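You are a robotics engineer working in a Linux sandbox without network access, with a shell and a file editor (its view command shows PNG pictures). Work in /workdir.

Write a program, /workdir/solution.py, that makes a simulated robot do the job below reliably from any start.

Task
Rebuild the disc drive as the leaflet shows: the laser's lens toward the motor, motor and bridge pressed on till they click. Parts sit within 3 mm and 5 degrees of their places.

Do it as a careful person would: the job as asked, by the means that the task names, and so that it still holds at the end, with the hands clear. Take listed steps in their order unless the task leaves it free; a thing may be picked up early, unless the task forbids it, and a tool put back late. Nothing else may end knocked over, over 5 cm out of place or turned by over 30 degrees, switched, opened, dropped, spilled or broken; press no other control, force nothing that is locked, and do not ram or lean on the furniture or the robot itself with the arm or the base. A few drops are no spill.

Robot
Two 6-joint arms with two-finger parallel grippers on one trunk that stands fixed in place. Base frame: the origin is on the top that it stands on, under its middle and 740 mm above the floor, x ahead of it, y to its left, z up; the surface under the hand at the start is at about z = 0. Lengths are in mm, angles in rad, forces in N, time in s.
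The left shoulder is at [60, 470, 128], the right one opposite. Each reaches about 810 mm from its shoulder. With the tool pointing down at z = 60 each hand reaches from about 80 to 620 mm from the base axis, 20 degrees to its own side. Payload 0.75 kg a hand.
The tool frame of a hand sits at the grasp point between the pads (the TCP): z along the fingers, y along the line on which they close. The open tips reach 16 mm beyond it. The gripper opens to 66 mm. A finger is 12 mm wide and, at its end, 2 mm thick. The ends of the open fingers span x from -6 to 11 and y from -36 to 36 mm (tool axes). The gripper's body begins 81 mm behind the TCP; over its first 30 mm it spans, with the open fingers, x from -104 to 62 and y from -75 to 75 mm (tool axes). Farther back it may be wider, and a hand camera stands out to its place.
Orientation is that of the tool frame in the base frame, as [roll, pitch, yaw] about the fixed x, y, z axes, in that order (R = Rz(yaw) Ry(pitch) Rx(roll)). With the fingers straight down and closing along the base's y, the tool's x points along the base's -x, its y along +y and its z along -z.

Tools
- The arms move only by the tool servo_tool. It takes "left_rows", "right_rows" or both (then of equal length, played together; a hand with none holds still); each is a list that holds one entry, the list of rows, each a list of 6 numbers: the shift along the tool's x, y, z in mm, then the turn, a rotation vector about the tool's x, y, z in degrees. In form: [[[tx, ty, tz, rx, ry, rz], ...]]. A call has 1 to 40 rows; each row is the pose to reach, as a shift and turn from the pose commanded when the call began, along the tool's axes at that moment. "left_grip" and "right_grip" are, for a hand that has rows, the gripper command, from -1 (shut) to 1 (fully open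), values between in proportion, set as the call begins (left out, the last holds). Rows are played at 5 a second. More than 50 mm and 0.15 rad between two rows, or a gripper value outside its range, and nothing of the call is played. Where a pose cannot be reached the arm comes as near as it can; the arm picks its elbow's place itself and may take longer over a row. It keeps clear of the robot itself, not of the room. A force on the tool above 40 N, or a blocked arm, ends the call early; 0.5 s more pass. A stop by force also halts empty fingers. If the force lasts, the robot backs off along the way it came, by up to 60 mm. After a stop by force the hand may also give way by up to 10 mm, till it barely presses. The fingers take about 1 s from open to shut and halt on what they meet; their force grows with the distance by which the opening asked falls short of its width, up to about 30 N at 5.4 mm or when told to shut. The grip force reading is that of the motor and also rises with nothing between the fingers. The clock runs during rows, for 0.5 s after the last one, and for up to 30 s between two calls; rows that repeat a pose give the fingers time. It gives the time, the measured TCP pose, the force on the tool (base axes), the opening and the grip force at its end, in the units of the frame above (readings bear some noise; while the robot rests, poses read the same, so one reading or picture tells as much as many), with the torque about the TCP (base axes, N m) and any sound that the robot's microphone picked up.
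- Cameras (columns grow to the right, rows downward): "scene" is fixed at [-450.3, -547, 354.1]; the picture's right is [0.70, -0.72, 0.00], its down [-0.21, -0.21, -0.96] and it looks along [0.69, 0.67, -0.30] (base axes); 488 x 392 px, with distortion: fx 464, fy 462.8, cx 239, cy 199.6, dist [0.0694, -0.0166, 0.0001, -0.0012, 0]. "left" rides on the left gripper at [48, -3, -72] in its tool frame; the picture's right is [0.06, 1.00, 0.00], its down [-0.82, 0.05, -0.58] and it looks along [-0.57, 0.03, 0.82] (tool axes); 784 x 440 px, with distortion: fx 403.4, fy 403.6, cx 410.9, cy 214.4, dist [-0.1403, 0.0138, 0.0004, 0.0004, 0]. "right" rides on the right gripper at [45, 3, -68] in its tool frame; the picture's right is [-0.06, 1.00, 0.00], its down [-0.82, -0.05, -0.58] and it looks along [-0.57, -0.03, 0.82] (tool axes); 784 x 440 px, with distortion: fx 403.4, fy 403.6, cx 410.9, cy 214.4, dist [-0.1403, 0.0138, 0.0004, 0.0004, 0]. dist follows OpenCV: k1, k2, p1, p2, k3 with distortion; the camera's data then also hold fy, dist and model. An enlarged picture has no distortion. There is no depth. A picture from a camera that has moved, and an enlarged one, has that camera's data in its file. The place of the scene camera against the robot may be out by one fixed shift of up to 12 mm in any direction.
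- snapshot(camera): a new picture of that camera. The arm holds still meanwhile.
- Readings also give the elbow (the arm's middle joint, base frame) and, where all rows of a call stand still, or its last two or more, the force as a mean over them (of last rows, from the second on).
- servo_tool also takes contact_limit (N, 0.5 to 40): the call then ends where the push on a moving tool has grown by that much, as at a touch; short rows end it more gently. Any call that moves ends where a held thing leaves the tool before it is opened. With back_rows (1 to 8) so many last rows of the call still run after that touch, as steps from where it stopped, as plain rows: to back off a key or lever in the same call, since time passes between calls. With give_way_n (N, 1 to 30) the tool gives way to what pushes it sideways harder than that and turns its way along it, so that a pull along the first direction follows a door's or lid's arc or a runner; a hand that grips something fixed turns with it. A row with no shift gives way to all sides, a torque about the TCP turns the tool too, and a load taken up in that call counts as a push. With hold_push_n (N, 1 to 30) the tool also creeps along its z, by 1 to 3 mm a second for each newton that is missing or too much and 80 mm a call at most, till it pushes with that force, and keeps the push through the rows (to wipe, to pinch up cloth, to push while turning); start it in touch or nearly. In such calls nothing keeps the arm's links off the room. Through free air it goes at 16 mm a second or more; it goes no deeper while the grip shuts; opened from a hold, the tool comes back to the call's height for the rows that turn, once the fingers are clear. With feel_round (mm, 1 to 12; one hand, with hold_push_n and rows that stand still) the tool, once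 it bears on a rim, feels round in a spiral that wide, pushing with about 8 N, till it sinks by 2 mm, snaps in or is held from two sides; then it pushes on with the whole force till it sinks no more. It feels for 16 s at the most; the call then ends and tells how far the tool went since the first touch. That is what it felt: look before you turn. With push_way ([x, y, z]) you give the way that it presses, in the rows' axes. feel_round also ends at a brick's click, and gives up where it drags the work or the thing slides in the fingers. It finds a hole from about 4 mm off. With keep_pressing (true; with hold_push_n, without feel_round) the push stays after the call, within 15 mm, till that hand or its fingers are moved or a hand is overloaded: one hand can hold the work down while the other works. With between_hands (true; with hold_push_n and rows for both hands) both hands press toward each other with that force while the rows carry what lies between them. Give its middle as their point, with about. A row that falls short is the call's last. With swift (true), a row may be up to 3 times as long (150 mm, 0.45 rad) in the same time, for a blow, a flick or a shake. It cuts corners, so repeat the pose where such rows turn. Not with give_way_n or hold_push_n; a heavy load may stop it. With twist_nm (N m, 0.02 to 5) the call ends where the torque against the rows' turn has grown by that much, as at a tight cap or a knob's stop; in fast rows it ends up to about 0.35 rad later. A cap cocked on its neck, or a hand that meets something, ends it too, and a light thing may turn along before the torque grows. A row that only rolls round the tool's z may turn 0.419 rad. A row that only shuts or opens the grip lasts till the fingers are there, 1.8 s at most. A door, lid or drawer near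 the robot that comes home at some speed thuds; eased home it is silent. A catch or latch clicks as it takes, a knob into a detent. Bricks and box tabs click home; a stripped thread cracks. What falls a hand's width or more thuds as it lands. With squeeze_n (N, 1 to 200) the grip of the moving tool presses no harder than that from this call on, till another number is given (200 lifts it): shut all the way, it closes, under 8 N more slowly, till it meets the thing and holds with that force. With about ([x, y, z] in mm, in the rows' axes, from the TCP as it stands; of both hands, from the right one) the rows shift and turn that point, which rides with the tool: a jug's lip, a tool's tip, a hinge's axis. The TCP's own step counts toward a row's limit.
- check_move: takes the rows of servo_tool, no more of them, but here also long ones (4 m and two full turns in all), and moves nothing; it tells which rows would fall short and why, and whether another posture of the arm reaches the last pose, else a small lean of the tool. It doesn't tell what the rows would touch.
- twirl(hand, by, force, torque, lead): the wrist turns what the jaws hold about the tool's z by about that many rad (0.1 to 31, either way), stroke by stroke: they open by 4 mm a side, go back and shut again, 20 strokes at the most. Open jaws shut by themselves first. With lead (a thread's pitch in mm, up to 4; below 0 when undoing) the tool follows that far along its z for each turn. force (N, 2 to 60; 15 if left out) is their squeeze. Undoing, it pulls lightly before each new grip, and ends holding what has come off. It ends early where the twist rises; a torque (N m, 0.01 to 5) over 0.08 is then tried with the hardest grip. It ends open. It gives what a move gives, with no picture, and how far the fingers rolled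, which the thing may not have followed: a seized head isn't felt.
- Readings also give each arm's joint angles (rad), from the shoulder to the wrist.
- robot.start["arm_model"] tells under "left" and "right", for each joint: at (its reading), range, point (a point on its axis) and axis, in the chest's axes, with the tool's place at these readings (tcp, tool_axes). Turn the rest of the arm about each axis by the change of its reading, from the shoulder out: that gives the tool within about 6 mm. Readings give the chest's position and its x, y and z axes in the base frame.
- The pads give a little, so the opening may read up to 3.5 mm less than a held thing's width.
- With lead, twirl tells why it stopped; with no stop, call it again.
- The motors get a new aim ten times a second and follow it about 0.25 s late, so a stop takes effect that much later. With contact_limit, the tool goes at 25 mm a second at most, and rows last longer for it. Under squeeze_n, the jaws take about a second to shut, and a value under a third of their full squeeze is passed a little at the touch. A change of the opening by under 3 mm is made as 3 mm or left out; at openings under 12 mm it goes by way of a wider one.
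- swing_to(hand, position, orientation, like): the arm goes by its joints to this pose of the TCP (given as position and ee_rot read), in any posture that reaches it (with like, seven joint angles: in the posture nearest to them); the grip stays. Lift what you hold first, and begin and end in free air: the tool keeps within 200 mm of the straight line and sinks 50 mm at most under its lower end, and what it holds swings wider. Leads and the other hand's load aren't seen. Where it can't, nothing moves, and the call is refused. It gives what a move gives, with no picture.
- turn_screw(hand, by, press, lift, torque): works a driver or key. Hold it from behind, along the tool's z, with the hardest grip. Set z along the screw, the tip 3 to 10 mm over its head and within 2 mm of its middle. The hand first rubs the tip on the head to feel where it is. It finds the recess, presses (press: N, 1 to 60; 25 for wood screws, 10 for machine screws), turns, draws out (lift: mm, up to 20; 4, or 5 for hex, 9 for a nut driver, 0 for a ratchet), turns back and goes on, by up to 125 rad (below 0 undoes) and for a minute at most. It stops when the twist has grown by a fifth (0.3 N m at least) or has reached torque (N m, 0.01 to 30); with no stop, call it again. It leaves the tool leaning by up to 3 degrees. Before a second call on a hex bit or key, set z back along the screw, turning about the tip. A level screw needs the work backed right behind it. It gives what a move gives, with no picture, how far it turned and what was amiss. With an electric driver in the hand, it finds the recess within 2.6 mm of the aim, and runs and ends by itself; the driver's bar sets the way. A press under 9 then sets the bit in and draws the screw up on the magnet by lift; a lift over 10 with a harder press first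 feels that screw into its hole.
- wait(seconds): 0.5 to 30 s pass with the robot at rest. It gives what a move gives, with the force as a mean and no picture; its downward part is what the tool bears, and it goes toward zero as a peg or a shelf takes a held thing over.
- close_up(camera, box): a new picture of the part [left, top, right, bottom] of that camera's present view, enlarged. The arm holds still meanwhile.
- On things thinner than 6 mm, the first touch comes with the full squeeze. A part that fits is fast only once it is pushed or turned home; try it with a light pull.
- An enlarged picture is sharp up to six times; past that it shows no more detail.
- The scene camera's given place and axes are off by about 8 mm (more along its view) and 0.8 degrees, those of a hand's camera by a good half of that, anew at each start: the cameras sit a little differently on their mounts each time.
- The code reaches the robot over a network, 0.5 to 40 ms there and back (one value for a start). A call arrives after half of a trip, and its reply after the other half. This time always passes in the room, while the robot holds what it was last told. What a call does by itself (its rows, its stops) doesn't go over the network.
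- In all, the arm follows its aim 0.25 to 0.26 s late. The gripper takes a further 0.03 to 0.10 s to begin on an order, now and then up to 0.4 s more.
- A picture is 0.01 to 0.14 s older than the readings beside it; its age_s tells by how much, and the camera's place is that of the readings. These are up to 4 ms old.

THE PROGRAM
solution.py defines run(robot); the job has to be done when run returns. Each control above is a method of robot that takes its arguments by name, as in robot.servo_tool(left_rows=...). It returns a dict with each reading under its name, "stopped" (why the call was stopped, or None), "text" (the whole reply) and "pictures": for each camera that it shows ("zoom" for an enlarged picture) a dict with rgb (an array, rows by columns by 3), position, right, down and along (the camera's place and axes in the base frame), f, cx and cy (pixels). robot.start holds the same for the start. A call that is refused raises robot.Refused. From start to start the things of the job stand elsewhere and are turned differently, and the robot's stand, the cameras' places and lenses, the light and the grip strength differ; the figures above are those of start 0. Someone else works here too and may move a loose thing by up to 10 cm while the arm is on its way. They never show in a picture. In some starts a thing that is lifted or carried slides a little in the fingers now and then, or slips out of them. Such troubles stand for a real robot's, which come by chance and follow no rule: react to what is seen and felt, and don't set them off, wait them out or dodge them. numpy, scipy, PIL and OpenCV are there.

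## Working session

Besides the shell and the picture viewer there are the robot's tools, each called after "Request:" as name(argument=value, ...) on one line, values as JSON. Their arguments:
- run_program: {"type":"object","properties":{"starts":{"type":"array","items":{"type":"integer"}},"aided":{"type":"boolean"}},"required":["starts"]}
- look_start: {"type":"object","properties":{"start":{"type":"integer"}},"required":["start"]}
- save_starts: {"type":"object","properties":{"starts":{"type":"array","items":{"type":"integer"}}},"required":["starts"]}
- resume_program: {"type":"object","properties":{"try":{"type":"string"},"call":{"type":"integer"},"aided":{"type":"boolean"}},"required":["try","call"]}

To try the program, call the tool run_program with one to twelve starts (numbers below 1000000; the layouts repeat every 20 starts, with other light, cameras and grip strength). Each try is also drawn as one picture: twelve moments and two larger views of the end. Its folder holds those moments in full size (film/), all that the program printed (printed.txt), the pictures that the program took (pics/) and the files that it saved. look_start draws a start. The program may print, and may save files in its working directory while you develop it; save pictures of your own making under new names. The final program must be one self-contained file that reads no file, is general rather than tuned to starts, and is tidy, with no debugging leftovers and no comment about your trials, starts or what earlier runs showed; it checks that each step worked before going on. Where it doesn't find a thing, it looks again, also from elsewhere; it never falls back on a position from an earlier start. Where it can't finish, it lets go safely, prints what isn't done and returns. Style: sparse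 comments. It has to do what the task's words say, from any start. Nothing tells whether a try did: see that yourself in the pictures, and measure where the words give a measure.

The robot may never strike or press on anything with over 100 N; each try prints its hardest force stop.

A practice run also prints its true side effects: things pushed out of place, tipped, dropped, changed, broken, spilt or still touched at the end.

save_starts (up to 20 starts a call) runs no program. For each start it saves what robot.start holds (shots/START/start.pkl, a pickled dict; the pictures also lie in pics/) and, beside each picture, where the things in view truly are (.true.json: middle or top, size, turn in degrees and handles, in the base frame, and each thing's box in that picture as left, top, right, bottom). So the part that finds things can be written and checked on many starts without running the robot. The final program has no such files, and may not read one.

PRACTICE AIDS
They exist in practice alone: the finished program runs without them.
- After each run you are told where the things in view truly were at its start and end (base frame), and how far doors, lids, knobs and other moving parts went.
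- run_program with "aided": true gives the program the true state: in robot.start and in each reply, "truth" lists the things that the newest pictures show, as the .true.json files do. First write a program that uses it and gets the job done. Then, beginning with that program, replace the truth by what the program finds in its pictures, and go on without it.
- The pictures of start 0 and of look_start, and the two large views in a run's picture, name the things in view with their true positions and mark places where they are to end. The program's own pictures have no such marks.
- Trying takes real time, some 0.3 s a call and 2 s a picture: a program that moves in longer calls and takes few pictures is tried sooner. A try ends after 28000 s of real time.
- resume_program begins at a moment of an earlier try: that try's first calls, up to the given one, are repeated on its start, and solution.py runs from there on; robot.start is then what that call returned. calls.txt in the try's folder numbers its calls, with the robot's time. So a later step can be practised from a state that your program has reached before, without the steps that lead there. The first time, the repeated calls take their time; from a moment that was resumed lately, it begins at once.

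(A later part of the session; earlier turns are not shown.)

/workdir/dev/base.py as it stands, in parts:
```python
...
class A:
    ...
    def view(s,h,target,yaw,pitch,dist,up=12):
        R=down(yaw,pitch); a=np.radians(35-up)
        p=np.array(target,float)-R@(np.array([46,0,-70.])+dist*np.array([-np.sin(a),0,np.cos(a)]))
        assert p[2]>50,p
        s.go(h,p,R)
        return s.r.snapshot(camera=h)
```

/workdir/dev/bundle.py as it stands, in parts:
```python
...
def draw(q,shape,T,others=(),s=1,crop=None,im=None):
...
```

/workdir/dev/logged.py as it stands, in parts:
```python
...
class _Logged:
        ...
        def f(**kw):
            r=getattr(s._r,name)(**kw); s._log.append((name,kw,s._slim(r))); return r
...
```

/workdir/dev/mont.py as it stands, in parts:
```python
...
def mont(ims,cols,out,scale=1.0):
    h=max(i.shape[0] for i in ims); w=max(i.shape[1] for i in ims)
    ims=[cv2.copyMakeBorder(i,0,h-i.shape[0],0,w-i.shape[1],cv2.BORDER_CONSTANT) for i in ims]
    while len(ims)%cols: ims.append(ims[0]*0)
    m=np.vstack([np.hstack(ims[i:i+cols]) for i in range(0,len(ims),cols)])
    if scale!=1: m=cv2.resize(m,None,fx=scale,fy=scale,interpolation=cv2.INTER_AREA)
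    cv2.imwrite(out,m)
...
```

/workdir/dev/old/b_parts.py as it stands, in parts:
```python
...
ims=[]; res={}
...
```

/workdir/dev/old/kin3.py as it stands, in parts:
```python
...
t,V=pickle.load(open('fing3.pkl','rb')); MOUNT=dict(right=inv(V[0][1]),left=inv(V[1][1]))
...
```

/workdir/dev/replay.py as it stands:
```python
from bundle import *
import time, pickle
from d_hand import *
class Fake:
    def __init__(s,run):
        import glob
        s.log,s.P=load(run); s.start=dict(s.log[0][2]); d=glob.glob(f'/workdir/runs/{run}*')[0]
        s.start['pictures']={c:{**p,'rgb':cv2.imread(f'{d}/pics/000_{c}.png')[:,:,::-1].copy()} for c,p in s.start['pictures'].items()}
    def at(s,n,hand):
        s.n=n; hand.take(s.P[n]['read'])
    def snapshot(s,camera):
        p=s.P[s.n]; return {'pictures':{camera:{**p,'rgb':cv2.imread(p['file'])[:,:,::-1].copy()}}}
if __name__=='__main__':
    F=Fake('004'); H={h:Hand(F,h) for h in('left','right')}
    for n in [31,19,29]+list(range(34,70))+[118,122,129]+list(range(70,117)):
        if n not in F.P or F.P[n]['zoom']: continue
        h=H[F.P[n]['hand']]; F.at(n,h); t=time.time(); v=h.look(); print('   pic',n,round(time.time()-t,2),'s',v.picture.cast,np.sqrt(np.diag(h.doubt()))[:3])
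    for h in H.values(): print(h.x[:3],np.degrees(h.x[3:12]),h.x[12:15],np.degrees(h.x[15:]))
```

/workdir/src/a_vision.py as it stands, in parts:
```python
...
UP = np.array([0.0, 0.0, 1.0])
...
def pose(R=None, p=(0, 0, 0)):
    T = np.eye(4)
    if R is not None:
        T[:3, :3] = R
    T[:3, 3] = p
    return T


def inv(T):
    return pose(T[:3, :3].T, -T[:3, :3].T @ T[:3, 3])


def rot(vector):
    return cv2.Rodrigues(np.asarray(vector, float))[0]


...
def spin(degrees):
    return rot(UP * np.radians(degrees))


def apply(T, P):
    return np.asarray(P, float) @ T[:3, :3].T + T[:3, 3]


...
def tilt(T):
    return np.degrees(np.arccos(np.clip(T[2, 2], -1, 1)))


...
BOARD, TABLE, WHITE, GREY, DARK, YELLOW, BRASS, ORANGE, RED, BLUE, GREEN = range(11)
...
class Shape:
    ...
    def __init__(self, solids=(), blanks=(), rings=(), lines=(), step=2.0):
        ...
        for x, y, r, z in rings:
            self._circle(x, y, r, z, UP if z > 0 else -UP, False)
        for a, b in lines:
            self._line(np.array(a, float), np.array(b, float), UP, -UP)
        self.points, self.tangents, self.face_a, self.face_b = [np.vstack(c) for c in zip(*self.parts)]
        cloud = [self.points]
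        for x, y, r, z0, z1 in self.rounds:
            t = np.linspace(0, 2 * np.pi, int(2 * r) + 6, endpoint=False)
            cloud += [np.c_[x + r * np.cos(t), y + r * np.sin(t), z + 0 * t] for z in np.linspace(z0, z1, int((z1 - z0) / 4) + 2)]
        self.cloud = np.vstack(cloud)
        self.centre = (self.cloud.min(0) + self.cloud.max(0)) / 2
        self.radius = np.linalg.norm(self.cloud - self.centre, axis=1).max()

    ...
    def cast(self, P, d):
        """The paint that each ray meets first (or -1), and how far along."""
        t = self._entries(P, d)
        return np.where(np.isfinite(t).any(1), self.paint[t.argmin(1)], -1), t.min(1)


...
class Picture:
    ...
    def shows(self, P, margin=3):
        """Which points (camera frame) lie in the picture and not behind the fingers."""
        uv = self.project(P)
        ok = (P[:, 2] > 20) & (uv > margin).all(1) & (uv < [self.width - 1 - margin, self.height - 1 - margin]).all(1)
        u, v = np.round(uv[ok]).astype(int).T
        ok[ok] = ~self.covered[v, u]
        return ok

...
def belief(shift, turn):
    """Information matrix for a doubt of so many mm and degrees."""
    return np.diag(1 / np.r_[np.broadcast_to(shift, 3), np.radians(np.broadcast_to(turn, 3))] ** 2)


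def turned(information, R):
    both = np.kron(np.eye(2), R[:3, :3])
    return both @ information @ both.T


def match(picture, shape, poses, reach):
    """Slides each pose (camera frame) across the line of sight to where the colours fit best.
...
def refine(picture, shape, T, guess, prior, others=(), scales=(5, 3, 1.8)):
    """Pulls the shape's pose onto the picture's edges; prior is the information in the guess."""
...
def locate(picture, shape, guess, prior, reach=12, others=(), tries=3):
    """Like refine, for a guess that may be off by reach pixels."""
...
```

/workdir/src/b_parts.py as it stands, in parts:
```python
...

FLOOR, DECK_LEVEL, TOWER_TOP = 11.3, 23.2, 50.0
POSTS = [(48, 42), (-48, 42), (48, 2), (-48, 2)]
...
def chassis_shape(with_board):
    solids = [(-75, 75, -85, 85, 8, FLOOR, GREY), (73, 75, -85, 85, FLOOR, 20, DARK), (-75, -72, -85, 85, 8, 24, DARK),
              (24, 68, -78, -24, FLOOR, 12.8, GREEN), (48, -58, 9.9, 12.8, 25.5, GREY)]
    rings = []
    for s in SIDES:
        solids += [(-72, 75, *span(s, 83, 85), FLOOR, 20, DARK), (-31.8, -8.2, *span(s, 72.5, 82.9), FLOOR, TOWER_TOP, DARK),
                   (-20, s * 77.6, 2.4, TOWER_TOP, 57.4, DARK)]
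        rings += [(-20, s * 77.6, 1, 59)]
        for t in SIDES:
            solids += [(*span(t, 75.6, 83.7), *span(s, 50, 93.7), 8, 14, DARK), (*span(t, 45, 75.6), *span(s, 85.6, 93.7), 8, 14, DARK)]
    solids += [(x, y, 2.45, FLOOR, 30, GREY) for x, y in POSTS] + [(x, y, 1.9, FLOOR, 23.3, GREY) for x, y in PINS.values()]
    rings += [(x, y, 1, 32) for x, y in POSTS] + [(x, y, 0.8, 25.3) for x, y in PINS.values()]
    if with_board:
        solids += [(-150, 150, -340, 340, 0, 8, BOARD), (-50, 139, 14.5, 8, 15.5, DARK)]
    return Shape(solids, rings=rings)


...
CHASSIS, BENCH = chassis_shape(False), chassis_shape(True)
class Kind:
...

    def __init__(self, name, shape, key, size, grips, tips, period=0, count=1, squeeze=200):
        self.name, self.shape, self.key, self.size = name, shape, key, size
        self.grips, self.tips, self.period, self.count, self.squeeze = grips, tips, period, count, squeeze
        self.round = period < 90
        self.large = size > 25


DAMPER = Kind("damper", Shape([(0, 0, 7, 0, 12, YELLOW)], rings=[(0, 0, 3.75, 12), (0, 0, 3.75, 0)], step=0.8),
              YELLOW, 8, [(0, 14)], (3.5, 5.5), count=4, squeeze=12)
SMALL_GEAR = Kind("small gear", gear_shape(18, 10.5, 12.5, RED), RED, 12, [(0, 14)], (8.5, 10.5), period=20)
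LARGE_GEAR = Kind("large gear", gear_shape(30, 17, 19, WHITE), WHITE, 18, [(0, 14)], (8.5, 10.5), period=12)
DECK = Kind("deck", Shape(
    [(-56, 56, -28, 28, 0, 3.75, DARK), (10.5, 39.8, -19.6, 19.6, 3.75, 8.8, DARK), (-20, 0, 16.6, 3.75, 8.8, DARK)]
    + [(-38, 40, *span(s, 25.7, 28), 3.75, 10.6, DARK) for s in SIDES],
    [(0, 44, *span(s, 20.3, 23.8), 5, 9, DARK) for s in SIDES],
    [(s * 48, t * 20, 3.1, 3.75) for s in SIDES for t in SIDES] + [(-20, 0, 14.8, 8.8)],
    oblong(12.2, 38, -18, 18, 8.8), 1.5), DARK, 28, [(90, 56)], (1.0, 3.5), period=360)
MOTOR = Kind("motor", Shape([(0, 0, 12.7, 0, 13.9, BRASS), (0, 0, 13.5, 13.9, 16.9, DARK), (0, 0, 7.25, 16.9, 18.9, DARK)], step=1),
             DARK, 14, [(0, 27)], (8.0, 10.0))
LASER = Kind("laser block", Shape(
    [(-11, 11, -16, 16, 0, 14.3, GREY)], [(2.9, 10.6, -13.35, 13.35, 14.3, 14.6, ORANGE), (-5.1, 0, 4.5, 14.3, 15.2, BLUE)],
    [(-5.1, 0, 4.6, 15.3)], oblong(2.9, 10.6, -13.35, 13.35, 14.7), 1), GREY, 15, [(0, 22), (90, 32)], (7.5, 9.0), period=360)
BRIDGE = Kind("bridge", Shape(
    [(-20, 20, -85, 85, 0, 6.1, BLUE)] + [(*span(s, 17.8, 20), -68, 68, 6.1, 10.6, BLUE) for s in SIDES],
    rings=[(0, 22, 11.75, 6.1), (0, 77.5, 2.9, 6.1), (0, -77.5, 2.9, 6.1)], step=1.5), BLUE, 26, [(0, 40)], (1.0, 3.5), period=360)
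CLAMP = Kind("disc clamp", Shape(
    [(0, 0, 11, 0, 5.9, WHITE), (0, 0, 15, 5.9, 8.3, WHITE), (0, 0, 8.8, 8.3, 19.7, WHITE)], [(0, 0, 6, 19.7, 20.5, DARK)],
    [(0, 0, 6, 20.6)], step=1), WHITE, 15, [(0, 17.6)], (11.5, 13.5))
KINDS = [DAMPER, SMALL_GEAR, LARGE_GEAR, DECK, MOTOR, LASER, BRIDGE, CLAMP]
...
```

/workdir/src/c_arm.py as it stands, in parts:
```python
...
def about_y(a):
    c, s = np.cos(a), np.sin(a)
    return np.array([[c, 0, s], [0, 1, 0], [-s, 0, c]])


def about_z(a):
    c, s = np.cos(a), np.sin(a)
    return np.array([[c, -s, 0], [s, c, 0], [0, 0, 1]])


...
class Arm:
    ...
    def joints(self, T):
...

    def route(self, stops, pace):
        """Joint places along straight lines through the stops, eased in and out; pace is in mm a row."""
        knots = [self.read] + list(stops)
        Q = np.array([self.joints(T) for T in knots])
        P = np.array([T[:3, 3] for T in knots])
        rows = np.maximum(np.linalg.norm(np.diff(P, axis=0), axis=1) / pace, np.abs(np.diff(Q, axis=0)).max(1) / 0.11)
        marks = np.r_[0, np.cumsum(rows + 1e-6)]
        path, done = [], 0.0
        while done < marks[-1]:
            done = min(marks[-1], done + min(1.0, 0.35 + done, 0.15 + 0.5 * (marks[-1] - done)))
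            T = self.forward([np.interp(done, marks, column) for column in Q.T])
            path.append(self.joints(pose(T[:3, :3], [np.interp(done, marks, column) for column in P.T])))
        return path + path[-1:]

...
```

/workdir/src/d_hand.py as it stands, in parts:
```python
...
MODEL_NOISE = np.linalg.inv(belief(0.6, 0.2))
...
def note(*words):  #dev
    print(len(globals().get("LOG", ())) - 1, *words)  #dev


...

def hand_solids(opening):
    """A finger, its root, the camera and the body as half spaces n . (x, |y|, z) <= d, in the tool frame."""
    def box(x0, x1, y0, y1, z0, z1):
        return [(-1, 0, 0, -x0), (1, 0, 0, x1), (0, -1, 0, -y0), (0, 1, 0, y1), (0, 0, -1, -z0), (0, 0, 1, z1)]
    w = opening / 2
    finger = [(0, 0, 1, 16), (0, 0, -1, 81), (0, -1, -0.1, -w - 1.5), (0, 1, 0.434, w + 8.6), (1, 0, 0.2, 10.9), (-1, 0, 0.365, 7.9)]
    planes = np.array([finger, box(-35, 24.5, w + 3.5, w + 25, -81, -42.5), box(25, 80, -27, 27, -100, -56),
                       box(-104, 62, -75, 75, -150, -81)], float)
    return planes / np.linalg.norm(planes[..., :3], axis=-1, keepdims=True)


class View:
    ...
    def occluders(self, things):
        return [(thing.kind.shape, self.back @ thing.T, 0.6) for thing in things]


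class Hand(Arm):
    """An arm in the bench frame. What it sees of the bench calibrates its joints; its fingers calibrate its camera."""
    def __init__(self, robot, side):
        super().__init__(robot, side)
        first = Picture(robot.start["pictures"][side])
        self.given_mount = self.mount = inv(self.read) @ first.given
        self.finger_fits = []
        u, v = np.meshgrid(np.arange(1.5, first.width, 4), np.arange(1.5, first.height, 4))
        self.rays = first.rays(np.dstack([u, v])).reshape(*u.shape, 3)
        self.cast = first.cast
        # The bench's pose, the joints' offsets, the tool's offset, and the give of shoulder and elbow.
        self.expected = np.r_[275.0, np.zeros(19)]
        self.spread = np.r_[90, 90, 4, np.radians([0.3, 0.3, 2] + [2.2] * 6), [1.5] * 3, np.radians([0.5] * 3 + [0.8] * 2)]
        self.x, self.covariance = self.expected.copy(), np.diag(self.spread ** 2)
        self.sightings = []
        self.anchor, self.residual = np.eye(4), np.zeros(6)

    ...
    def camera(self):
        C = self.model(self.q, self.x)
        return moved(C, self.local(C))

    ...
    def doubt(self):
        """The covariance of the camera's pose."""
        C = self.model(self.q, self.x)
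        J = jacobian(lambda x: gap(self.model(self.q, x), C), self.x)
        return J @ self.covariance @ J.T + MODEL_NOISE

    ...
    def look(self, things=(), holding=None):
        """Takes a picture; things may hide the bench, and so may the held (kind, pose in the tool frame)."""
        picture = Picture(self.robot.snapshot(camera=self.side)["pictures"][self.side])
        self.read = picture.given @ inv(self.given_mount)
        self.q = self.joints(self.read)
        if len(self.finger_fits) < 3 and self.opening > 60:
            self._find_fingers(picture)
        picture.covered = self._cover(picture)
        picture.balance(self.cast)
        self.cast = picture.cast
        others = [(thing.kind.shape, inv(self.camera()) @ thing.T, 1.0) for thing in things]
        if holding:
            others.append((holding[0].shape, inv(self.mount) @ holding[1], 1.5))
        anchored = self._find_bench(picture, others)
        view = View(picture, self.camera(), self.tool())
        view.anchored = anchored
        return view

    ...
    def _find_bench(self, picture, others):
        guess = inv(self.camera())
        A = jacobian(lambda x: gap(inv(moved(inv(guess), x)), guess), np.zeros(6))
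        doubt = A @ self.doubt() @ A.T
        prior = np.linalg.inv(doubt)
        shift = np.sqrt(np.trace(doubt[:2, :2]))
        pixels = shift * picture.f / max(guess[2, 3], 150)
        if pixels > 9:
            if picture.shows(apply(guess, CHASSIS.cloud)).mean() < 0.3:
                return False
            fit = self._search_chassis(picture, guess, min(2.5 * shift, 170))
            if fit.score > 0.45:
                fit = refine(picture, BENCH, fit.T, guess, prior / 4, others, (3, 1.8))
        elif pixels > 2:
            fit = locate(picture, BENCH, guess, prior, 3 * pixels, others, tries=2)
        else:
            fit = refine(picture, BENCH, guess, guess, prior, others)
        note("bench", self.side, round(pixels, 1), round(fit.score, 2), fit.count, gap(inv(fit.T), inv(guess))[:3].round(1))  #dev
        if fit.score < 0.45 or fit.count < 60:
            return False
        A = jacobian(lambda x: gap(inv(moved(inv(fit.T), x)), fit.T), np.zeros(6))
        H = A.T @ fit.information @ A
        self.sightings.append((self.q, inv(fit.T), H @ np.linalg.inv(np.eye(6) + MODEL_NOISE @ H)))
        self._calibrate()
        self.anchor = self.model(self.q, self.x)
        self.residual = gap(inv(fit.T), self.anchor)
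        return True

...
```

```bash
cd /workdir && python3 - <<'E'
s=open('src/a_vision.py').read()
s=s.replace('''np.linspace(z0, z1, int((z1 - z0) / 4) + 2)]
''','''np.linspace(z0, z1, int((z1 - z0) / 4) + 2)]
            cloud += [np.c_[x + k * np.cos(t), y + k * np.sin(t), z1 + 0 * t] for k in np.arange(r - 3, 6, -3)]
''')
open('src/a_vision.py','w').write(s)
s=open('src/c_arm.py').read()
a=s.index('    def route'); b=s.index('        marks = np.r_')
s=s[:a]+'''    def route(self, stops, pace):
        """Joint places along straight lines through the stops, eased in and out; pace is in mm a row, for each leg."""
        knots = [self.read] + list(stops)
        Q = np.array([self.joints(T) for T in knots])
        P = np.array([T[:3, 3] for T in knots])
        rows = np.maximum(np.linalg.norm(np.diff(P, axis=0), axis=1) / pace, np.abs(np.diff(Q, axis=0)).max(1) / 0.12)
'''+s[b:]
open('src/c_arm.py','w').write(s)
s=open('src/d_hand.py').read()
s=s.replace('''def hand_solids(opening):
    """A finger, its root, the camera and the body as half spaces n . (x, |y|, z) <= d, in the tool frame."""''','''def hand_solids(opening, stroke=0.0):
    """A finger over its closing stroke, its root, the camera and the body, as half spaces n . (x, |y|, z) <= d."""''')
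s=s.replace("(0, -1, -0.1, -w - 1.5)","(0, -1, -0.1, stroke - w - 1.5)")
s=s.replace("return J @ self.covariance @ J.T + MODEL_NOISE","return 2 * J @ self.covariance @ J.T + MODEL_NOISE")
s=s.replace("self.cast = picture.cast\n","self.cast, self.last_picture = picture.cast, picture\n")
s=s.replace("self.cast = first.cast\n","self.cast, self.last_picture = first.cast, first\n")
open('src/d_hand.py','w').write(s)
s=open('src/b_parts.py').read()
s=s.replace('''def __init__(self, name, shape, key, size, grips''','''def __init__(self, name, shape, size, grips''').replace("self.name, self.shape, self.key, self.size = name, shape, key, size","self.name, self.shape, self.size = name, shape, size")
for k in("YELLOW, 8, [","RED, 12, [","WHITE, 18, [","DARK, 28, [","DARK, 14, [","GREY, 15, [","BLUE, 26, [","WHITE, 15, ["):
    assert k in s; s=s.replace(k,k.split(' ',1)[1])
open('src/b_parts.py','w').write(s)
E
cat > src/e_world.py <<'E'
from d_hand import *

# ---------------------------------------------------------------- finding things

AREA = (-320, 230, -490, 430)
LEAFLET_FOOT, LEAFLET_SLOPE, LEAFLET_HEIGHT = 170.0, 193 / 265, 265.0


class Thing:
    def __init__(self, kind, T, quality=0.0):
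        self.kind, self.T, self.quality = kind, T, quality
        self.seat = None

    def middle(self):
        return apply(self.T, self.kind.shape.centre)

    def cloud(self):
        return apply(self.T, self.kind.shape.cloud)


def levelled(kind, T):
    """For a round part, the same pose with its y axis level; the right way up if both ends are alike."""
    if kind is DAMPER and T[2, 2] < 0:
        T = T @ pose(rot([np.pi, 0, 0]), 2 * kind.shape.centre)
    if kind.period == 0 and tilt(T) > 3:
        T = T @ pose(about_z(np.arctan2(T[2, 1], T[2, 0])))
    return T


def rests(kind, upright):
    """Orientations in which a part may be found."""
    if upright:
        return [spin(a) for a in ([0] if kind.round else range(0, 360, 10 if kind.large else 15))]
    if kind.large:
        return [spin(a) @ rot(np.radians(v)) for a in range(0, 360, 10) for v in ((12, 0, 0), (-12, 0, 0), (0, 8, 0), (0, -8, 0))]
    tipped = lambda way, angle: spin(way) @ about_y(np.radians(angle))
    if kind.round:
        angles = (30, 90) if kind is DAMPER else (18, 36, 65, 90, 125)
        return [tipped(w, a) for a in angles for w in range(0, 360, 20)] + [tipped(0, 180)]
    return ([tipped(w, 24) @ spin(a) for w in range(0, 360, 60) for a in range(0, 360, 20)] + [tipped(w, 180) for w in range(0, 360, 20)]
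            + [tipped(w, 90) @ spin(a) for w in range(0, 360, 20) for a in range(0, 360, 90)])


class World:
    """What is known of the things on the bench."""

    def __init__(self):
        self.things = []
        self.leaflet_ys = np.arange(-300.0, 301, 15)

    def others(self, thing):
        return [t for t in self.things if t is not thing]

    def ground(self, P, without=None):
        """The height of the table, the fixture or a fitted part under each point."""
        above = np.c_[np.reshape(P, (-1, 3))[:, :2], np.full(np.size(P) // 3, 200.0)]
        drop = np.minimum(BENCH.cast(above, -UP)[1], 200)
        for thing in self.others(without):
            if thing.seat:
                drop = np.minimum(drop, thing.kind.shape.cast(apply(inv(thing.T), above), -thing.T[2, :3])[1])
        return 200 - drop

    def leaflet(self):
        z, y = np.meshgrid(np.arange(0, LEAFLET_HEIGHT + 1, 15), self.leaflet_ys)
        return np.c_[LEAFLET_FOOT + LEAFLET_SLOPE * z.ravel(), y.ravel(), z.ravel()]

    def trim_leaflet(self, view):
        """The leaflet does not stand where the table shows behind its foot."""
        y, z = np.meshgrid(self.leaflet_ys, [15, 25, 35.0])
        green = view.picture.paints(apply(view.back, np.dstack([LEAFLET_FOOT + LEAFLET_SLOPE * z, y, z])))[..., TABLE]
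        self.leaflet_ys = self.leaflet_ys[(green.min(0) < 0.7) | (np.abs(self.leaflet_ys) < 120)]

    def spots(self, view, kind, inside):
        """Places in the picture that have about a part's colours and size, the likeliest first."""
        cell, level = 2.5, 10 + kind.shape.centre[2]
        if not hasattr(view, "plan"):
            x, y = np.meshgrid(np.arange(*AREA[:2], cell), np.arange(*AREA[2:], cell), indexing="ij")
            view.floor = np.dstack([x, y, np.full_like(x, 15)])
            view.plan = view.picture.paints(apply(view.back, view.floor))
        paints = np.unique(kind.shape.paint)
        blob = np.zeros(view.plan.shape[:2], np.float32)
        for group, size in [(paints, kind.size)] + [([p], kind.size / 2) for p in paints if p == ORANGE]:
            seen = np.minimum(view.plan[..., group].sum(-1), 1).astype(np.float32)
            inner, outer = (cv2.GaussianBlur(seen, (0, 0), k * size / cell) for k in (0.45, 1.5))
            blob = np.maximum(blob, inner - outer)
        peaks = (blob > 0.22) & (blob >= cv2.dilate(blob, np.ones((int(kind.size / cell) * 2 + 1,) * 2)))
        P = view.floor[peaks][np.argsort(-blob[peaks])]
        eye = view.camera[:3, 3]
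        P = eye + (P - eye) * (level - eye[2]) / (15 - eye[2])
        on_leaflet = (P[:, 0] > LEAFLET_FOOT + 8) & (np.abs(P[:, 1:2] - self.leaflet_ys).min(1) < 10)
        in_chassis = (np.abs(P[:, :2]) < [88, 98]).all(1)
        return P[~on_leaflet & (inside | ~in_chassis) & (np.linalg.norm(P - eye, axis=1) < 520)]

    def rested(self, view, kind, T, level):
        """T moved along the line of sight until the part lies on that level."""
        ray = apply(T, kind.shape.centre) - view.camera[:3, 3]
        return pose(T[:3, :3], T[:3, 3] + ray * (level - apply(T, kind.shape.cloud)[:, 2].min()) / ray[2])

    def judge(self, view, kind, T, prior, others, scales=(9, 5, 3, 1.8)):
        """Fits a part from a guess (bench frame). Its quality counts both edges and colours."""
        guess, prior = view.back @ T, turned(prior, view.back)
        phases = np.arange(0, kind.period, 4) if 0 < kind.period < 90 else [0]
        fit = max((refine(view.picture, kind.shape, G, G, prior, others, scales) for G in (guess @ pose(spin(a)) for a in phases)),
                  key=lambda f: f.score)
        if fit.count < 20:
            return Thing(kind, T)
        thing = Thing(kind, levelled(kind, view.camera @ fit.T))
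        thing.edges, thing.colours = fit.score, max(match(view.picture, kind.shape, [fit.T], 0)[0][0], 0)
        thing.quality = thing.edges * np.sqrt(thing.colours)
        return thing

    def recognise(self, view, kind, spot, reach, without=None):
        """The part of that kind that best explains the picture within reach of the spot."""
        others = view.occluders(t for t in self.others(without) if t.seat) + [(CHASSIS, view.back, -1.0)]
        best = Thing(kind, pose(p=spot))
        for upright in (True, False):
            poses = [view.back @ pose(R, spot - R @ kind.shape.centre) for R in rests(kind, upright)]
            ranked = [(s, T) for s, T in match(view.picture, kind.shape, poses, reach) if s > 0.2]
            for k, (_, T) in enumerate(ranked[:(1 if kind.round else 3) if upright else 4]):
                if kind.large:
                    T = match(view.picture, kind.shape, [T @ pose(spin(a)) for a in range(-6, 7, 2)], 8)[0][1]
                T = view.camera @ T
                around = apply(T, kind.shape.centre) + kind.size * np.array([[0, 0, 0], [1, 0, 0], [-1, 0, 0], [0, 1, 0], [0, -1, 0]])
                levels = np.unique(self.ground(around, without).round())[:3]
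                for level in np.r_[levels, [16] * kind.large] if upright else levels[:1]:
                    prior = belief([6, 6, 1.2], [1, 1, 10]) if upright else belief([6, 6, 4], 15)
                    thing = self.judge(view, kind, self.rested(view, kind, T, level), prior, others)
                    thing.quality -= 0.04 * (not upright)
                    best = max(best, thing, key=lambda t: t.quality)
            if best.quality > 0.72:
                break
        return best

    def notice(self, view, kinds, inside=False):
        """Adds the loose parts of these kinds that the picture shows."""
        self.trim_leaflet(view)
        for kind in kinds:
            for spot in self.spots(view, kind, inside)[:kind.count + 4]:
                if any(t.quality > 0.6 and self.covers(t, spot) for t in self.things):
                    continue
                thing = self.recognise(view, kind, spot, 45 if kind.large else 8)
                if thing.quality > 0.3: note("  spot", kind.name, spot.round(), describe(thing))  #dev
                if thing.quality > 0.38:
                    self.add(thing)

    @staticmethod
    def covers(thing, point):
        local = np.abs(apply(inv(thing.T), point) - thing.kind.shape.centre)
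        return (local < np.ptp(thing.kind.shape.cloud, axis=0) / 2 + 5).all()

    def add(self, thing):
        rivals = [t for t in self.things if self.covers(t, thing.middle()) or self.covers(thing, t.middle())]
        rivals = [t for t in rivals if not t.seat or t.kind is thing.kind]
        if any(t.seat or t.quality >= thing.quality for t in rivals):
            return
        self.things = [t for t in self.things if t not in rivals] + [thing]
        same = sorted((t for t in self.things if t.kind is thing.kind), key=lambda t: (not t.seat, -t.quality))
        self.things = [t for t in self.things if t not in same[thing.kind.count:]]

    def missing(self, least=0.5):
        return [k for k in KINDS if sum(t.kind is k and (t.quality > least or bool(t.seat)) for t in self.things) < k.count]


def describe(t):  #dev
    return "%s yaw %.1f tilt %.1f q %.2f (e %.2f c %.2f)" % (t.T[:3, 3].round(1), np.degrees(np.arctan2(t.T[1, 0], t.T[0, 0])), tilt(t.T), t.quality, getattr(t, "edges", 0), getattr(t, "colours", 0))  #dev
E
cat > dev/t_see.py <<'E'
from replay import *
from e_world import *
import d_hand
d_hand.note=lambda *a:None
F=Fake('004'); H={h:Hand(F,h) for h in('left','right')}; W=World()
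for n in [31,19,29,3,13,37,47,58,68,118,122,129,73,89,111]:
    h=H[F.P[n]['hand']]; F.at(n,h); v=h.look(); t=time.time(); W.things=[]; W.notice(v,[BRIDGE,DECK,SMALL_GEAR,DAMPER,LARGE_GEAR,CLAMP,LASER,MOTOR]); print('pic',n,round(time.time()-t,2),'s')
print(W.leaflet_ys[[0,-1]],len(W.leaflet_ys))
E
cd dev && python3 t_see.py
```

```text
-1   spot small gear [  26. -326.   18.] [  33.6 -355.9   -0.2] yaw 9.8 tilt 0.1 q 0.63 (e 0.69 c 0.84)
-1   spot damper [ 159. -221.   16.] [ 160.5 -232.2    7.3] yaw -164.5 tilt 89.0 q 0.58 (e 0.74 c 0.70)
-1   spot damper [-194. -219.   16.] [-203.3 -236.6   -0.7] yaw 13.0 tilt 1.7 q 0.71 (e 0.83 c 0.74)
-1   spot damper [  17. -256.   16.] [  18.3 -241.1   19.7] yaw 92.0 tilt 31.8 q 0.32 (e 0.67 c 0.29)
-1   spot large gear [174. 119.  18.] [166.3 119.2  18.8] yaw 91.7 tilt 87.1 q 0.35 (e 0.50 c 0.62)
-1   spot large gear [  11. -144.   18.] [  17.2 -150.2    7.9] yaw -0.8 tilt 0.5 q 0.60 (e 0.73 c 0.68)
-1   spot large gear [ 171. -151.   18.] [ 163.1 -142.1   15.7] yaw 4.7 tilt 42.9 q 0.30 (e 0.65 c 0.28)
-1   spot laser block [  21. -278.   18.] [  15.6 -259.7   18. ] yaw 10.8 tilt 38.8 q 0.36 (e 0.57 c 0.50)
-1   spot motor [  21. -275.   19.] [  19.6 -270.3    6.8] yaw -7.3 tilt 0.4 q 0.74 (e 0.84 c 0.79)
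pic 31 4.33 s
-1   spot deck [-80. 230.  15.] [-54.4 239.1  10.3] yaw 0.3 tilt 1.1 q 0.46 (e 0.58 c 0.63)
-1   spot deck [-20. 215.  15.] [-51.2 232.3  15.2] yaw -0.2 tilt 0.4 q 0.47 (e 0.60 c 0.60)
-1   spot large gear [-107.  168.   18.] [-111.2  175.5    7.9] yaw 8.5 tilt 0.5 q 0.30 (e 0.44 c 0.49)
-1   spot disc clamp [-103.  164.   20.] [-107.7  173.8    7.3] yaw -3.7 tilt 2.0 q 0.54 (e 0.71 c 0.57)
-1   spot laser block [-105.  169.   18.] [-103.4  169.5   24.8] yaw -129.5 tilt 172.2 q 0.40 (e 0.56 c 0.63)
-1   spot motor [-33.  99.  19.] [-31.9  95.6   8.4] yaw 0.5 tilt 2.9 q 0.38 (e 0.63 c 0.36)
pic 19 4.61 s
-1   spot deck [-70. 242.  15.] [-50.1 228.4  16.7] yaw 1.8 tilt 3.4 q 0.37 (e 0.52 c 0.61)
-1   spot small gear [  26. -331.   18.] [  26.1 -331.9   14.4] yaw 6.9 tilt 78.4 q 0.60 (e 0.71 c 0.82)
-1   spot damper [-110. -282.   16.] [-110.1 -285.3    7.6] yaw 11.2 tilt 1.6 q 0.73 (e 0.82 c 0.78)
-1   spot damper [ -40. -207.   16.] [ -37.8 -210.3    7.5] yaw 8.4 tilt 1.9 q 0.71 (e 0.81 c 0.76)
-1   spot large gear [   8. -138.   18.] [  16.3 -148.8   10. ] yaw -0.9 tilt 0.8 q 0.48 (e 0.77 c 0.40)
-1   spot laser block [  21. -273.   18.] [   5.6 -242.    36.1] yaw 32.9 tilt 71.1 q 0.34 (e 0.54 c 0.49)
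-1   spot laser block [  14. -136.   18.] [   9.8 -138.8   14.3] yaw 169.7 tilt 86.8 q 0.30 (e 0.57 c 0.36)
-1   spot motor [  20. -269.   19.] [  19.6 -268.     7.3] yaw 2.3 tilt 0.1 q 0.71 (e 0.79 c 0.82)
pic 29 4.97 s
-1   spot small gear [  29. -331.   18.] [  30.6 -340.9    6.2] yaw -4.0 tilt 1.1 q 0.67 (e 0.72 c 0.86)
-1   spot damper [-110. -279.   16.] [-110.2 -285.     7.7] yaw 10.7 tilt 1.5 q 0.71 (e 0.82 c 0.76)
-1   spot damper [ -37. -207.   16.] [ -38.1 -210.3    7.4] yaw -10.1 tilt 1.4 q 0.70 (e 0.79 c 0.78)
-1   spot laser block [ -5. 225.  18.] [ -2.4 224.1  16.6] yaw -0.8 tilt 170.9 q 0.31 (e 0.58 c 0.36)
-1   spot motor [  19. -268.   19.] [  19.5 -268.6    6.8] yaw -2.7 tilt 0.6 q 0.75 (e 0.82 c 0.83)
-1   spot motor [  63. -376.   19.] [  66.8 -380.    23.4] yaw -86.8 tilt 111.6 q 0.32 (e 0.78 c 0.21)
pic 3 4.27 s
-1   spot bridge [ 87. 215.  15.] [ 87.2 222.8  11. ] yaw -0.6 tilt 1.7 q 0.61 (e 0.77 c 0.64)
-1   spot deck [-77. 230.  15.] [-49.4 228.3  14.2] yaw 0.9 tilt 5.2 q 0.31 (e 0.45 c 0.59)
-1   spot deck [-17. 217.  15.] [-48.3 226.4  15.5] yaw -6.4 tilt 0.4 q 0.32 (e 0.42 c 0.57)
-1   spot large gear [-106.  169.   18.] [-109.4  174.5    8.3] yaw 6.3 tilt 0.5 q 0.30 (e 0.41 c 0.53)
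-1   spot large gear [-261.   36.   18.] [-268.8   41.5   10.9] yaw -169.4 tilt 40.0 q 0.39 (e 0.92 c 0.21)
-1   spot disc clamp [-103.  165.   20.] [-106.6  173.2    7.4] yaw -0.6 tilt 1.7 q 0.57 (e 0.73 c 0.61)
-1   spot laser block [-104.  170.   18.] [-104.   169.    25.1] yaw -135.3 tilt 171.2 q 0.38 (e 0.53 c 0.62)
-1   spot laser block [ -5. 234.  18.] [ -2.1 217.5  34.1] yaw 178.5 tilt 157.4 q 0.36 (e 0.75 c 0.29)
pic 13 5.27 s
-1   spot small gear [  26. -328.   18.] [  30.1 -337.1    9.1] yaw 18.2 tilt 1.4 q 0.67 (e 0.73 c 0.83)
-1   spot damper [ 159. -227.   16.] [ 162.9 -232.7    5.7] yaw -169.7 tilt 89.8 q 0.72 (e 0.87 c 0.77)
-1   spot large gear [  14. -150.   18.] [  16.4 -148.9   20.1] yaw 178.8 tilt 179.4 q 0.79 (e 0.94 c 0.78)
-1   spot laser block [ 164. -194.   18.] [ 183.7 -195.5   15.9] yaw 169.4 tilt 168.8 q 0.32 (e 0.57 c 0.39)
-1   spot motor [  18. -264.   19.] [  19.5 -267.3    7.4] yaw -0.3 tilt 0.4 q 0.73 (e 0.80 c 0.83)
-1   spot motor [  52. -380.   19.] [  60.7 -398.3    3.2] yaw 165.8 tilt 36.2 q 0.34 (e 0.65 c 0.34)
pic 37 2.75 s
-1   spot small gear [  30. -336.   18.] [  29.5 -337.2    9. ] yaw 16.2 tilt 0.3 q 0.65 (e 0.78 c 0.70)
-1   spot damper [ -40. -216.   16.] [ -38.3 -206.6    7.1] yaw -0.2 tilt 1.3 q 0.65 (e 0.93 c 0.49)
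-1   spot damper [ 153. -234.   16.] [ 168.6 -229.1    1.5] yaw -79.5 tilt 33.6 q 0.35 (e 0.69 c 0.33)
-1   spot large gear [   8. -162.   18.] [  16.6 -149.5    9. ] yaw -1.4 tilt 1.1 q 0.57 (e 0.70 c 0.65)
-1   spot laser block [ 102. -324.   18.] [  96.8 -324.3    7.7] yaw 116.4 tilt 0.8 q 0.57 (e 0.73 c 0.61)
-1   spot laser block [  16. -150.   18.] [  18.4 -147.1   17.8] yaw 133.0 tilt 164.5 q 0.41 (e 0.58 c 0.59)
-1   spot motor [  18. -269.   19.] [  19.5 -264.5    7.2] yaw 2.1 tilt 0.3 q 0.73 (e 0.78 c 0.86)
pic 47 3.98 s
-1   spot laser block [  96. -327.   18.] [  95.7 -325.4    8.3] yaw 116.0 tilt 0.7 q 0.73 (e 0.82 c 0.79)
pic 58 1.02 s
-1   spot bridge [ 87. 154.  15.] [ 86.3 224.3  15.2] yaw -0.0 tilt 0.2 q 0.64 (e 0.68 c 0.88)
-1   spot small gear [  21. -334.   18.] [  29.4 -337.7    9.2] yaw 16.7 tilt 0.6 q 0.63 (e 0.77 c 0.67)
-1   spot damper [ -41. -213.   16.] [ -37.2 -208.3    7.2] yaw -0.3 tilt 0.7 q 0.79 (e 0.86 c 0.84)
-1   spot large gear [   6. -160.   18.] [  16.8 -149.9    8.9] yaw 10.8 tilt 0.7 q 0.63 (e 0.76 c 0.69)
-1   spot laser block [-10. 131.  18.] [ -5.2 140.6  22.9] yaw -172.8 tilt 97.6 q 0.49 (e 0.85 c 0.39)
-1   spot motor [  15. -270.   19.] [  21.3 -265.7    6.8] yaw 44.6 tilt 0.3 q 0.61 (e 0.72 c 0.82)
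-1   spot motor [-11. 122.  19.] [ -6.9 155.9  20.4] yaw 96.8 tilt 67.7 q 0.46 (e 0.86 c 0.33)
pic 68 3.46 s
-1   spot deck [-13. 235.  15.] [-50.  230.8  15.7] yaw -0.2 tilt 0.2 q 0.46 (e 0.59 c 0.60)
-1   spot deck [-68. 232.  15.] [-48.4 227.9  14.2] yaw 1.0 tilt 2.5 q 0.30 (e 0.39 c 0.61)
-1   spot damper [ -40. -204.   16.] [ -37.7 -209.9    7.3] yaw 5.1 tilt 1.9 q 0.66 (e 0.76 c 0.76)
-1   spot large gear [  13. -145.   18.] [  12.5 -144.1   24.5] yaw 175.9 tilt 176.4 q 0.60 (e 0.73 c 0.75)
-1   spot motor [  18. -263.   19.] [  20.  -268.3    6.2] yaw 8.6 tilt 0.4 q 0.67 (e 0.75 c 0.80)
pic 118 4.86 s
-1   spot small gear [  29. -323.   18.] [  30.7 -341.3    7. ] yaw 12.4 tilt 1.6 q 0.58 (e 0.66 c 0.77)
-1   spot damper [ 162. -221.   16.] [ 161.3 -232.7    6.5] yaw -167.7 tilt 89.4 q 0.62 (e 0.80 c 0.69)
-1   spot damper [ -37. -204.   16.] [ -38.3 -211.6    6.9] yaw 15.1 tilt 1.7 q 0.71 (e 0.85 c 0.70)
-1   spot damper [-110. -281.   16.] [-110.9 -287.7    6.6] yaw 18.2 tilt 1.9 q 0.71 (e 0.86 c 0.69)
-1   spot damper [  17. -256.   16.] [  21.9 -241.2   18.7] yaw 89.4 tilt 30.2 q 0.34 (e 0.68 c 0.31)
-1   spot large gear [  15. -144.   18.] [  16.1 -144.4   19. ] yaw 173.4 tilt 172.8 q 0.54 (e 0.69 c 0.71)
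-1   spot large gear [ 175. -188.   18.] [ 180.7 -187.9   19.3] yaw 23.8 tilt 113.8 q 0.32 (e 0.46 c 0.60)
-1   spot disc clamp [  17. -142.   20.] [  14.6 -133.1   26.3] yaw -74.7 tilt 131.6 q 0.31 (e 0.46 c 0.58)
-1   spot laser block [  20. -145.   18.] [  15.  -146.4   21.7] yaw 80.3 tilt 167.1 q 0.36 (e 0.54 c 0.54)
-1   spot laser block [-153. -350.   18.] [-152.3 -350.2    8.2] yaw -48.2 tilt 29.2 q 0.39 (e 0.76 c 0.32)
-1   spot laser block [ 101. -340.   18.] [  96.7 -329.8    7. ] yaw 117.1 tilt 3.3 q 0.41 (e 0.71 c 0.33)
-1   spot motor [  20. -273.   19.] [  19.2 -269.     7. ] yaw -3.2 tilt 0.1 q 0.70 (e 0.81 c 0.76)
-1   spot motor [-22. -99.  19.] [-22.4 -93.8   8. ] yaw -0.4 tilt 1.1 q 0.43 (e 0.70 c 0.38)
pic 122 3.78 s
-1   spot bridge [ 90. 295.  15.] [ 85.  227.3  16.4] yaw 0.6 tilt 0.8 q 0.41 (e 0.45 c 0.83)
-1   spot bridge [ 90. 160.  15.] [ 90.1 232.7   9.3] yaw -0.0 tilt 1.5 q 0.44 (e 0.48 c 0.83)
-1   spot large gear [174.  26.  18.] [168.6  17.8   9.5] yaw -12.8 tilt 43.3 q 0.43 (e 0.75 c 0.39)
-1   spot disc clamp [164.  20.  20.] [174.1  21.5   2.6] yaw -180.0 tilt 44.2 q 0.41 (e 0.74 c 0.38)
-1   spot laser block [ 175. -122.   18.] [ 151.9 -116.4   32.3] yaw 166.0 tilt 74.9 q 0.46 (e 0.78 c 0.40)
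pic 129 4.1 s
-1   spot bridge [ 80. 282.  15.] [ 78.3 219.8  10.9] yaw -0.4 tilt 0.3 q 0.61 (e 0.66 c 0.87)
-1   spot disc clamp [151. 113.  20.] [161.6 102.1   2.2] yaw -178.6 tilt 37.0 q 0.42 (e 0.70 c 0.44)
pic 73 4.36 s
-1   spot bridge [ 80. 160.  15.] [ 78.6 219.1  11.7] yaw -0.1 tilt 0.5 q 0.47 (e 0.67 c 0.49)
-1   spot deck [-68. 240.  15.] [-57.4 229.5  12.6] yaw -0.1 tilt 0.4 q 0.52 (e 0.64 c 0.65)
-1   spot deck [-23. 232.  15.] [-55.  232.1   7.6] yaw -0.2 tilt 0.8 q 0.38 (e 0.49 c 0.60)
pic 89 5.03 s
-1   spot bridge [ 84. 282.  15.] [ 80.3 217.4  12.7] yaw -0.2 tilt 0.2 q 0.63 (e 0.66 c 0.90)
-1   spot large gear [164.  53.  18.] [154.1  48.1  10. ] yaw -7.1 tilt 23.8 q 0.39 (e 0.65 c 0.43)
-1   spot large gear [159. 111.  18.] [158.9 115.5   7.3] yaw 5.6 tilt 19.4 q 0.36 (e 0.66 c 0.37)
-1   spot disc clamp [-112.  167.   20.] [-110.5  168.2    7.2] yaw 1.4 tilt 1.5 q 0.70 (e 0.81 c 0.75)
-1   spot laser block [-13. 243.  18.] [-31.4 226.3  36.6] yaw -176.6 tilt 168.0 q 0.42 (e 0.71 c 0.43)
pic 111 3.53 s
[-210.  210.] 29
```

```bash
cd /workdir && python3 - <<'E'
s=open('src/d_hand.py').read()
s=s.replace('''        if pixels > 9:
            if picture.shows(apply(guess, CHASSIS.cloud)).mean() < 0.3:
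                return False
''','''        if pixels > 22 and picture.shows(apply(guess, CHASSIS.cloud)).mean() < 0.3:
            return False
        if pixels > 22:
''')
s=s.replace("fit = locate(picture, BENCH, guess, prior, 3 * pixels, others, tries=2)","fit = locate(picture, BENCH, guess, prior, min(3 * pixels, 45), others, tries=2)")
open('src/d_hand.py','w').write(s)
s=open('src/b_parts.py').read()
s=s.replace('''(-50, 139, 14.5, 8, 15.5, DARK)]
''','''(-50, 139, 14.5, 8, 15.5, DARK)]
        solids += [(x - 4, x + 4, 195, 265, 8, STANDS, DARK) for x in (-84, -16)] + [(56, 114, y - 4, y + 4, 8, STANDS, DARK) for y in (168, 272)]
''').replace("FLOOR, DECK_LEVEL, TOWER_TOP = 11.3, 23.2, 50.0","FLOOR, STANDS, DECK_LEVEL, TOWER_TOP = 11.3, 16.0, 23.2, 50.0")
open('src/b_parts.py','w').write(s)
E
cd dev && cat > t_see2.py <<'E'
from replay import *
from e_world import *
import d_hand
d_hand.note=lambda *a:None
F=Fake('004'); H={h:Hand(F,h) for h in('left','right')}; W=World(); ims=[]
for n,k,p in [(31,0,0),(19,0,0),(29,0,0),(37,LARGE_GEAR,(17,-149,8)),(40,LARGE_GEAR,(17,-149,8)),(118,0,0),(122,0,0),(129,0,0),(73,DECK,(-50,230,16)),(75,DECK,(-50,230,16)),(79,DECK,(-50,230,16)),(84,DECK,(-50,230,16)),(92,BRIDGE,(85,220,16)),(97,BRIDGE,(85,220,16)),(111,CLAMP,(-105,170,8))]:
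    h=H[F.P[n]['hand']]; F.at(n,h); v=h.look([Thing(DECK,pose(p=(-50,230,16))),Thing(BRIDGE,pose(p=(85,220,16)))])
    if k:
        t=W.judge(v,k,pose(p=p),belief([6,6,1.5],[1,1,10]),[]); print(n,v.anchored,describe(t))
        im=draw(v.picture,k.shape,v.back@t.T,s=3 if k.size<20 else 2,crop=8); ims.append(im[:520,:520])
mont(ims,3,'../view/a.png')
E
python3 t_see2.py
```

```text
37 True [  16.7 -149.3   10. ] yaw 11.0 tilt 0.4 q 0.64 (e 0.74 c 0.76)
40 True [  16.5 -150.2    9.2] yaw -1.0 tilt 0.3 q 0.75 (e 0.86 c 0.76)
73 True [-49.9 230.7  16.7] yaw -0.1 tilt 0.4 q 0.50 (e 0.75 c 0.43)
75 True [-50.5 230.4  16.5] yaw 0.1 tilt 0.1 q 0.60 (e 0.72 c 0.71)
79 True [-50.1 230.6  17.5] yaw 0.1 tilt 0.5 q 0.50 (e 0.72 c 0.48)
84 True [-50.3 230.7  17.2] yaw 0.1 tilt 0.4 q 0.53 (e 0.77 c 0.47)
92 True [ 85.5 220.4  16.4] yaw -0.1 tilt 0.2 q 0.70 (e 0.78 c 0.80)
97 True [ 85.3 221.6  18.8] yaw 0.0 tilt 0.9 q 0.71 (e 0.87 c 0.66)
111 True [-104.5  170.4    7.9] yaw 3.0 tilt 1.6 q 0.65 (e 0.75 c 0.74)
```

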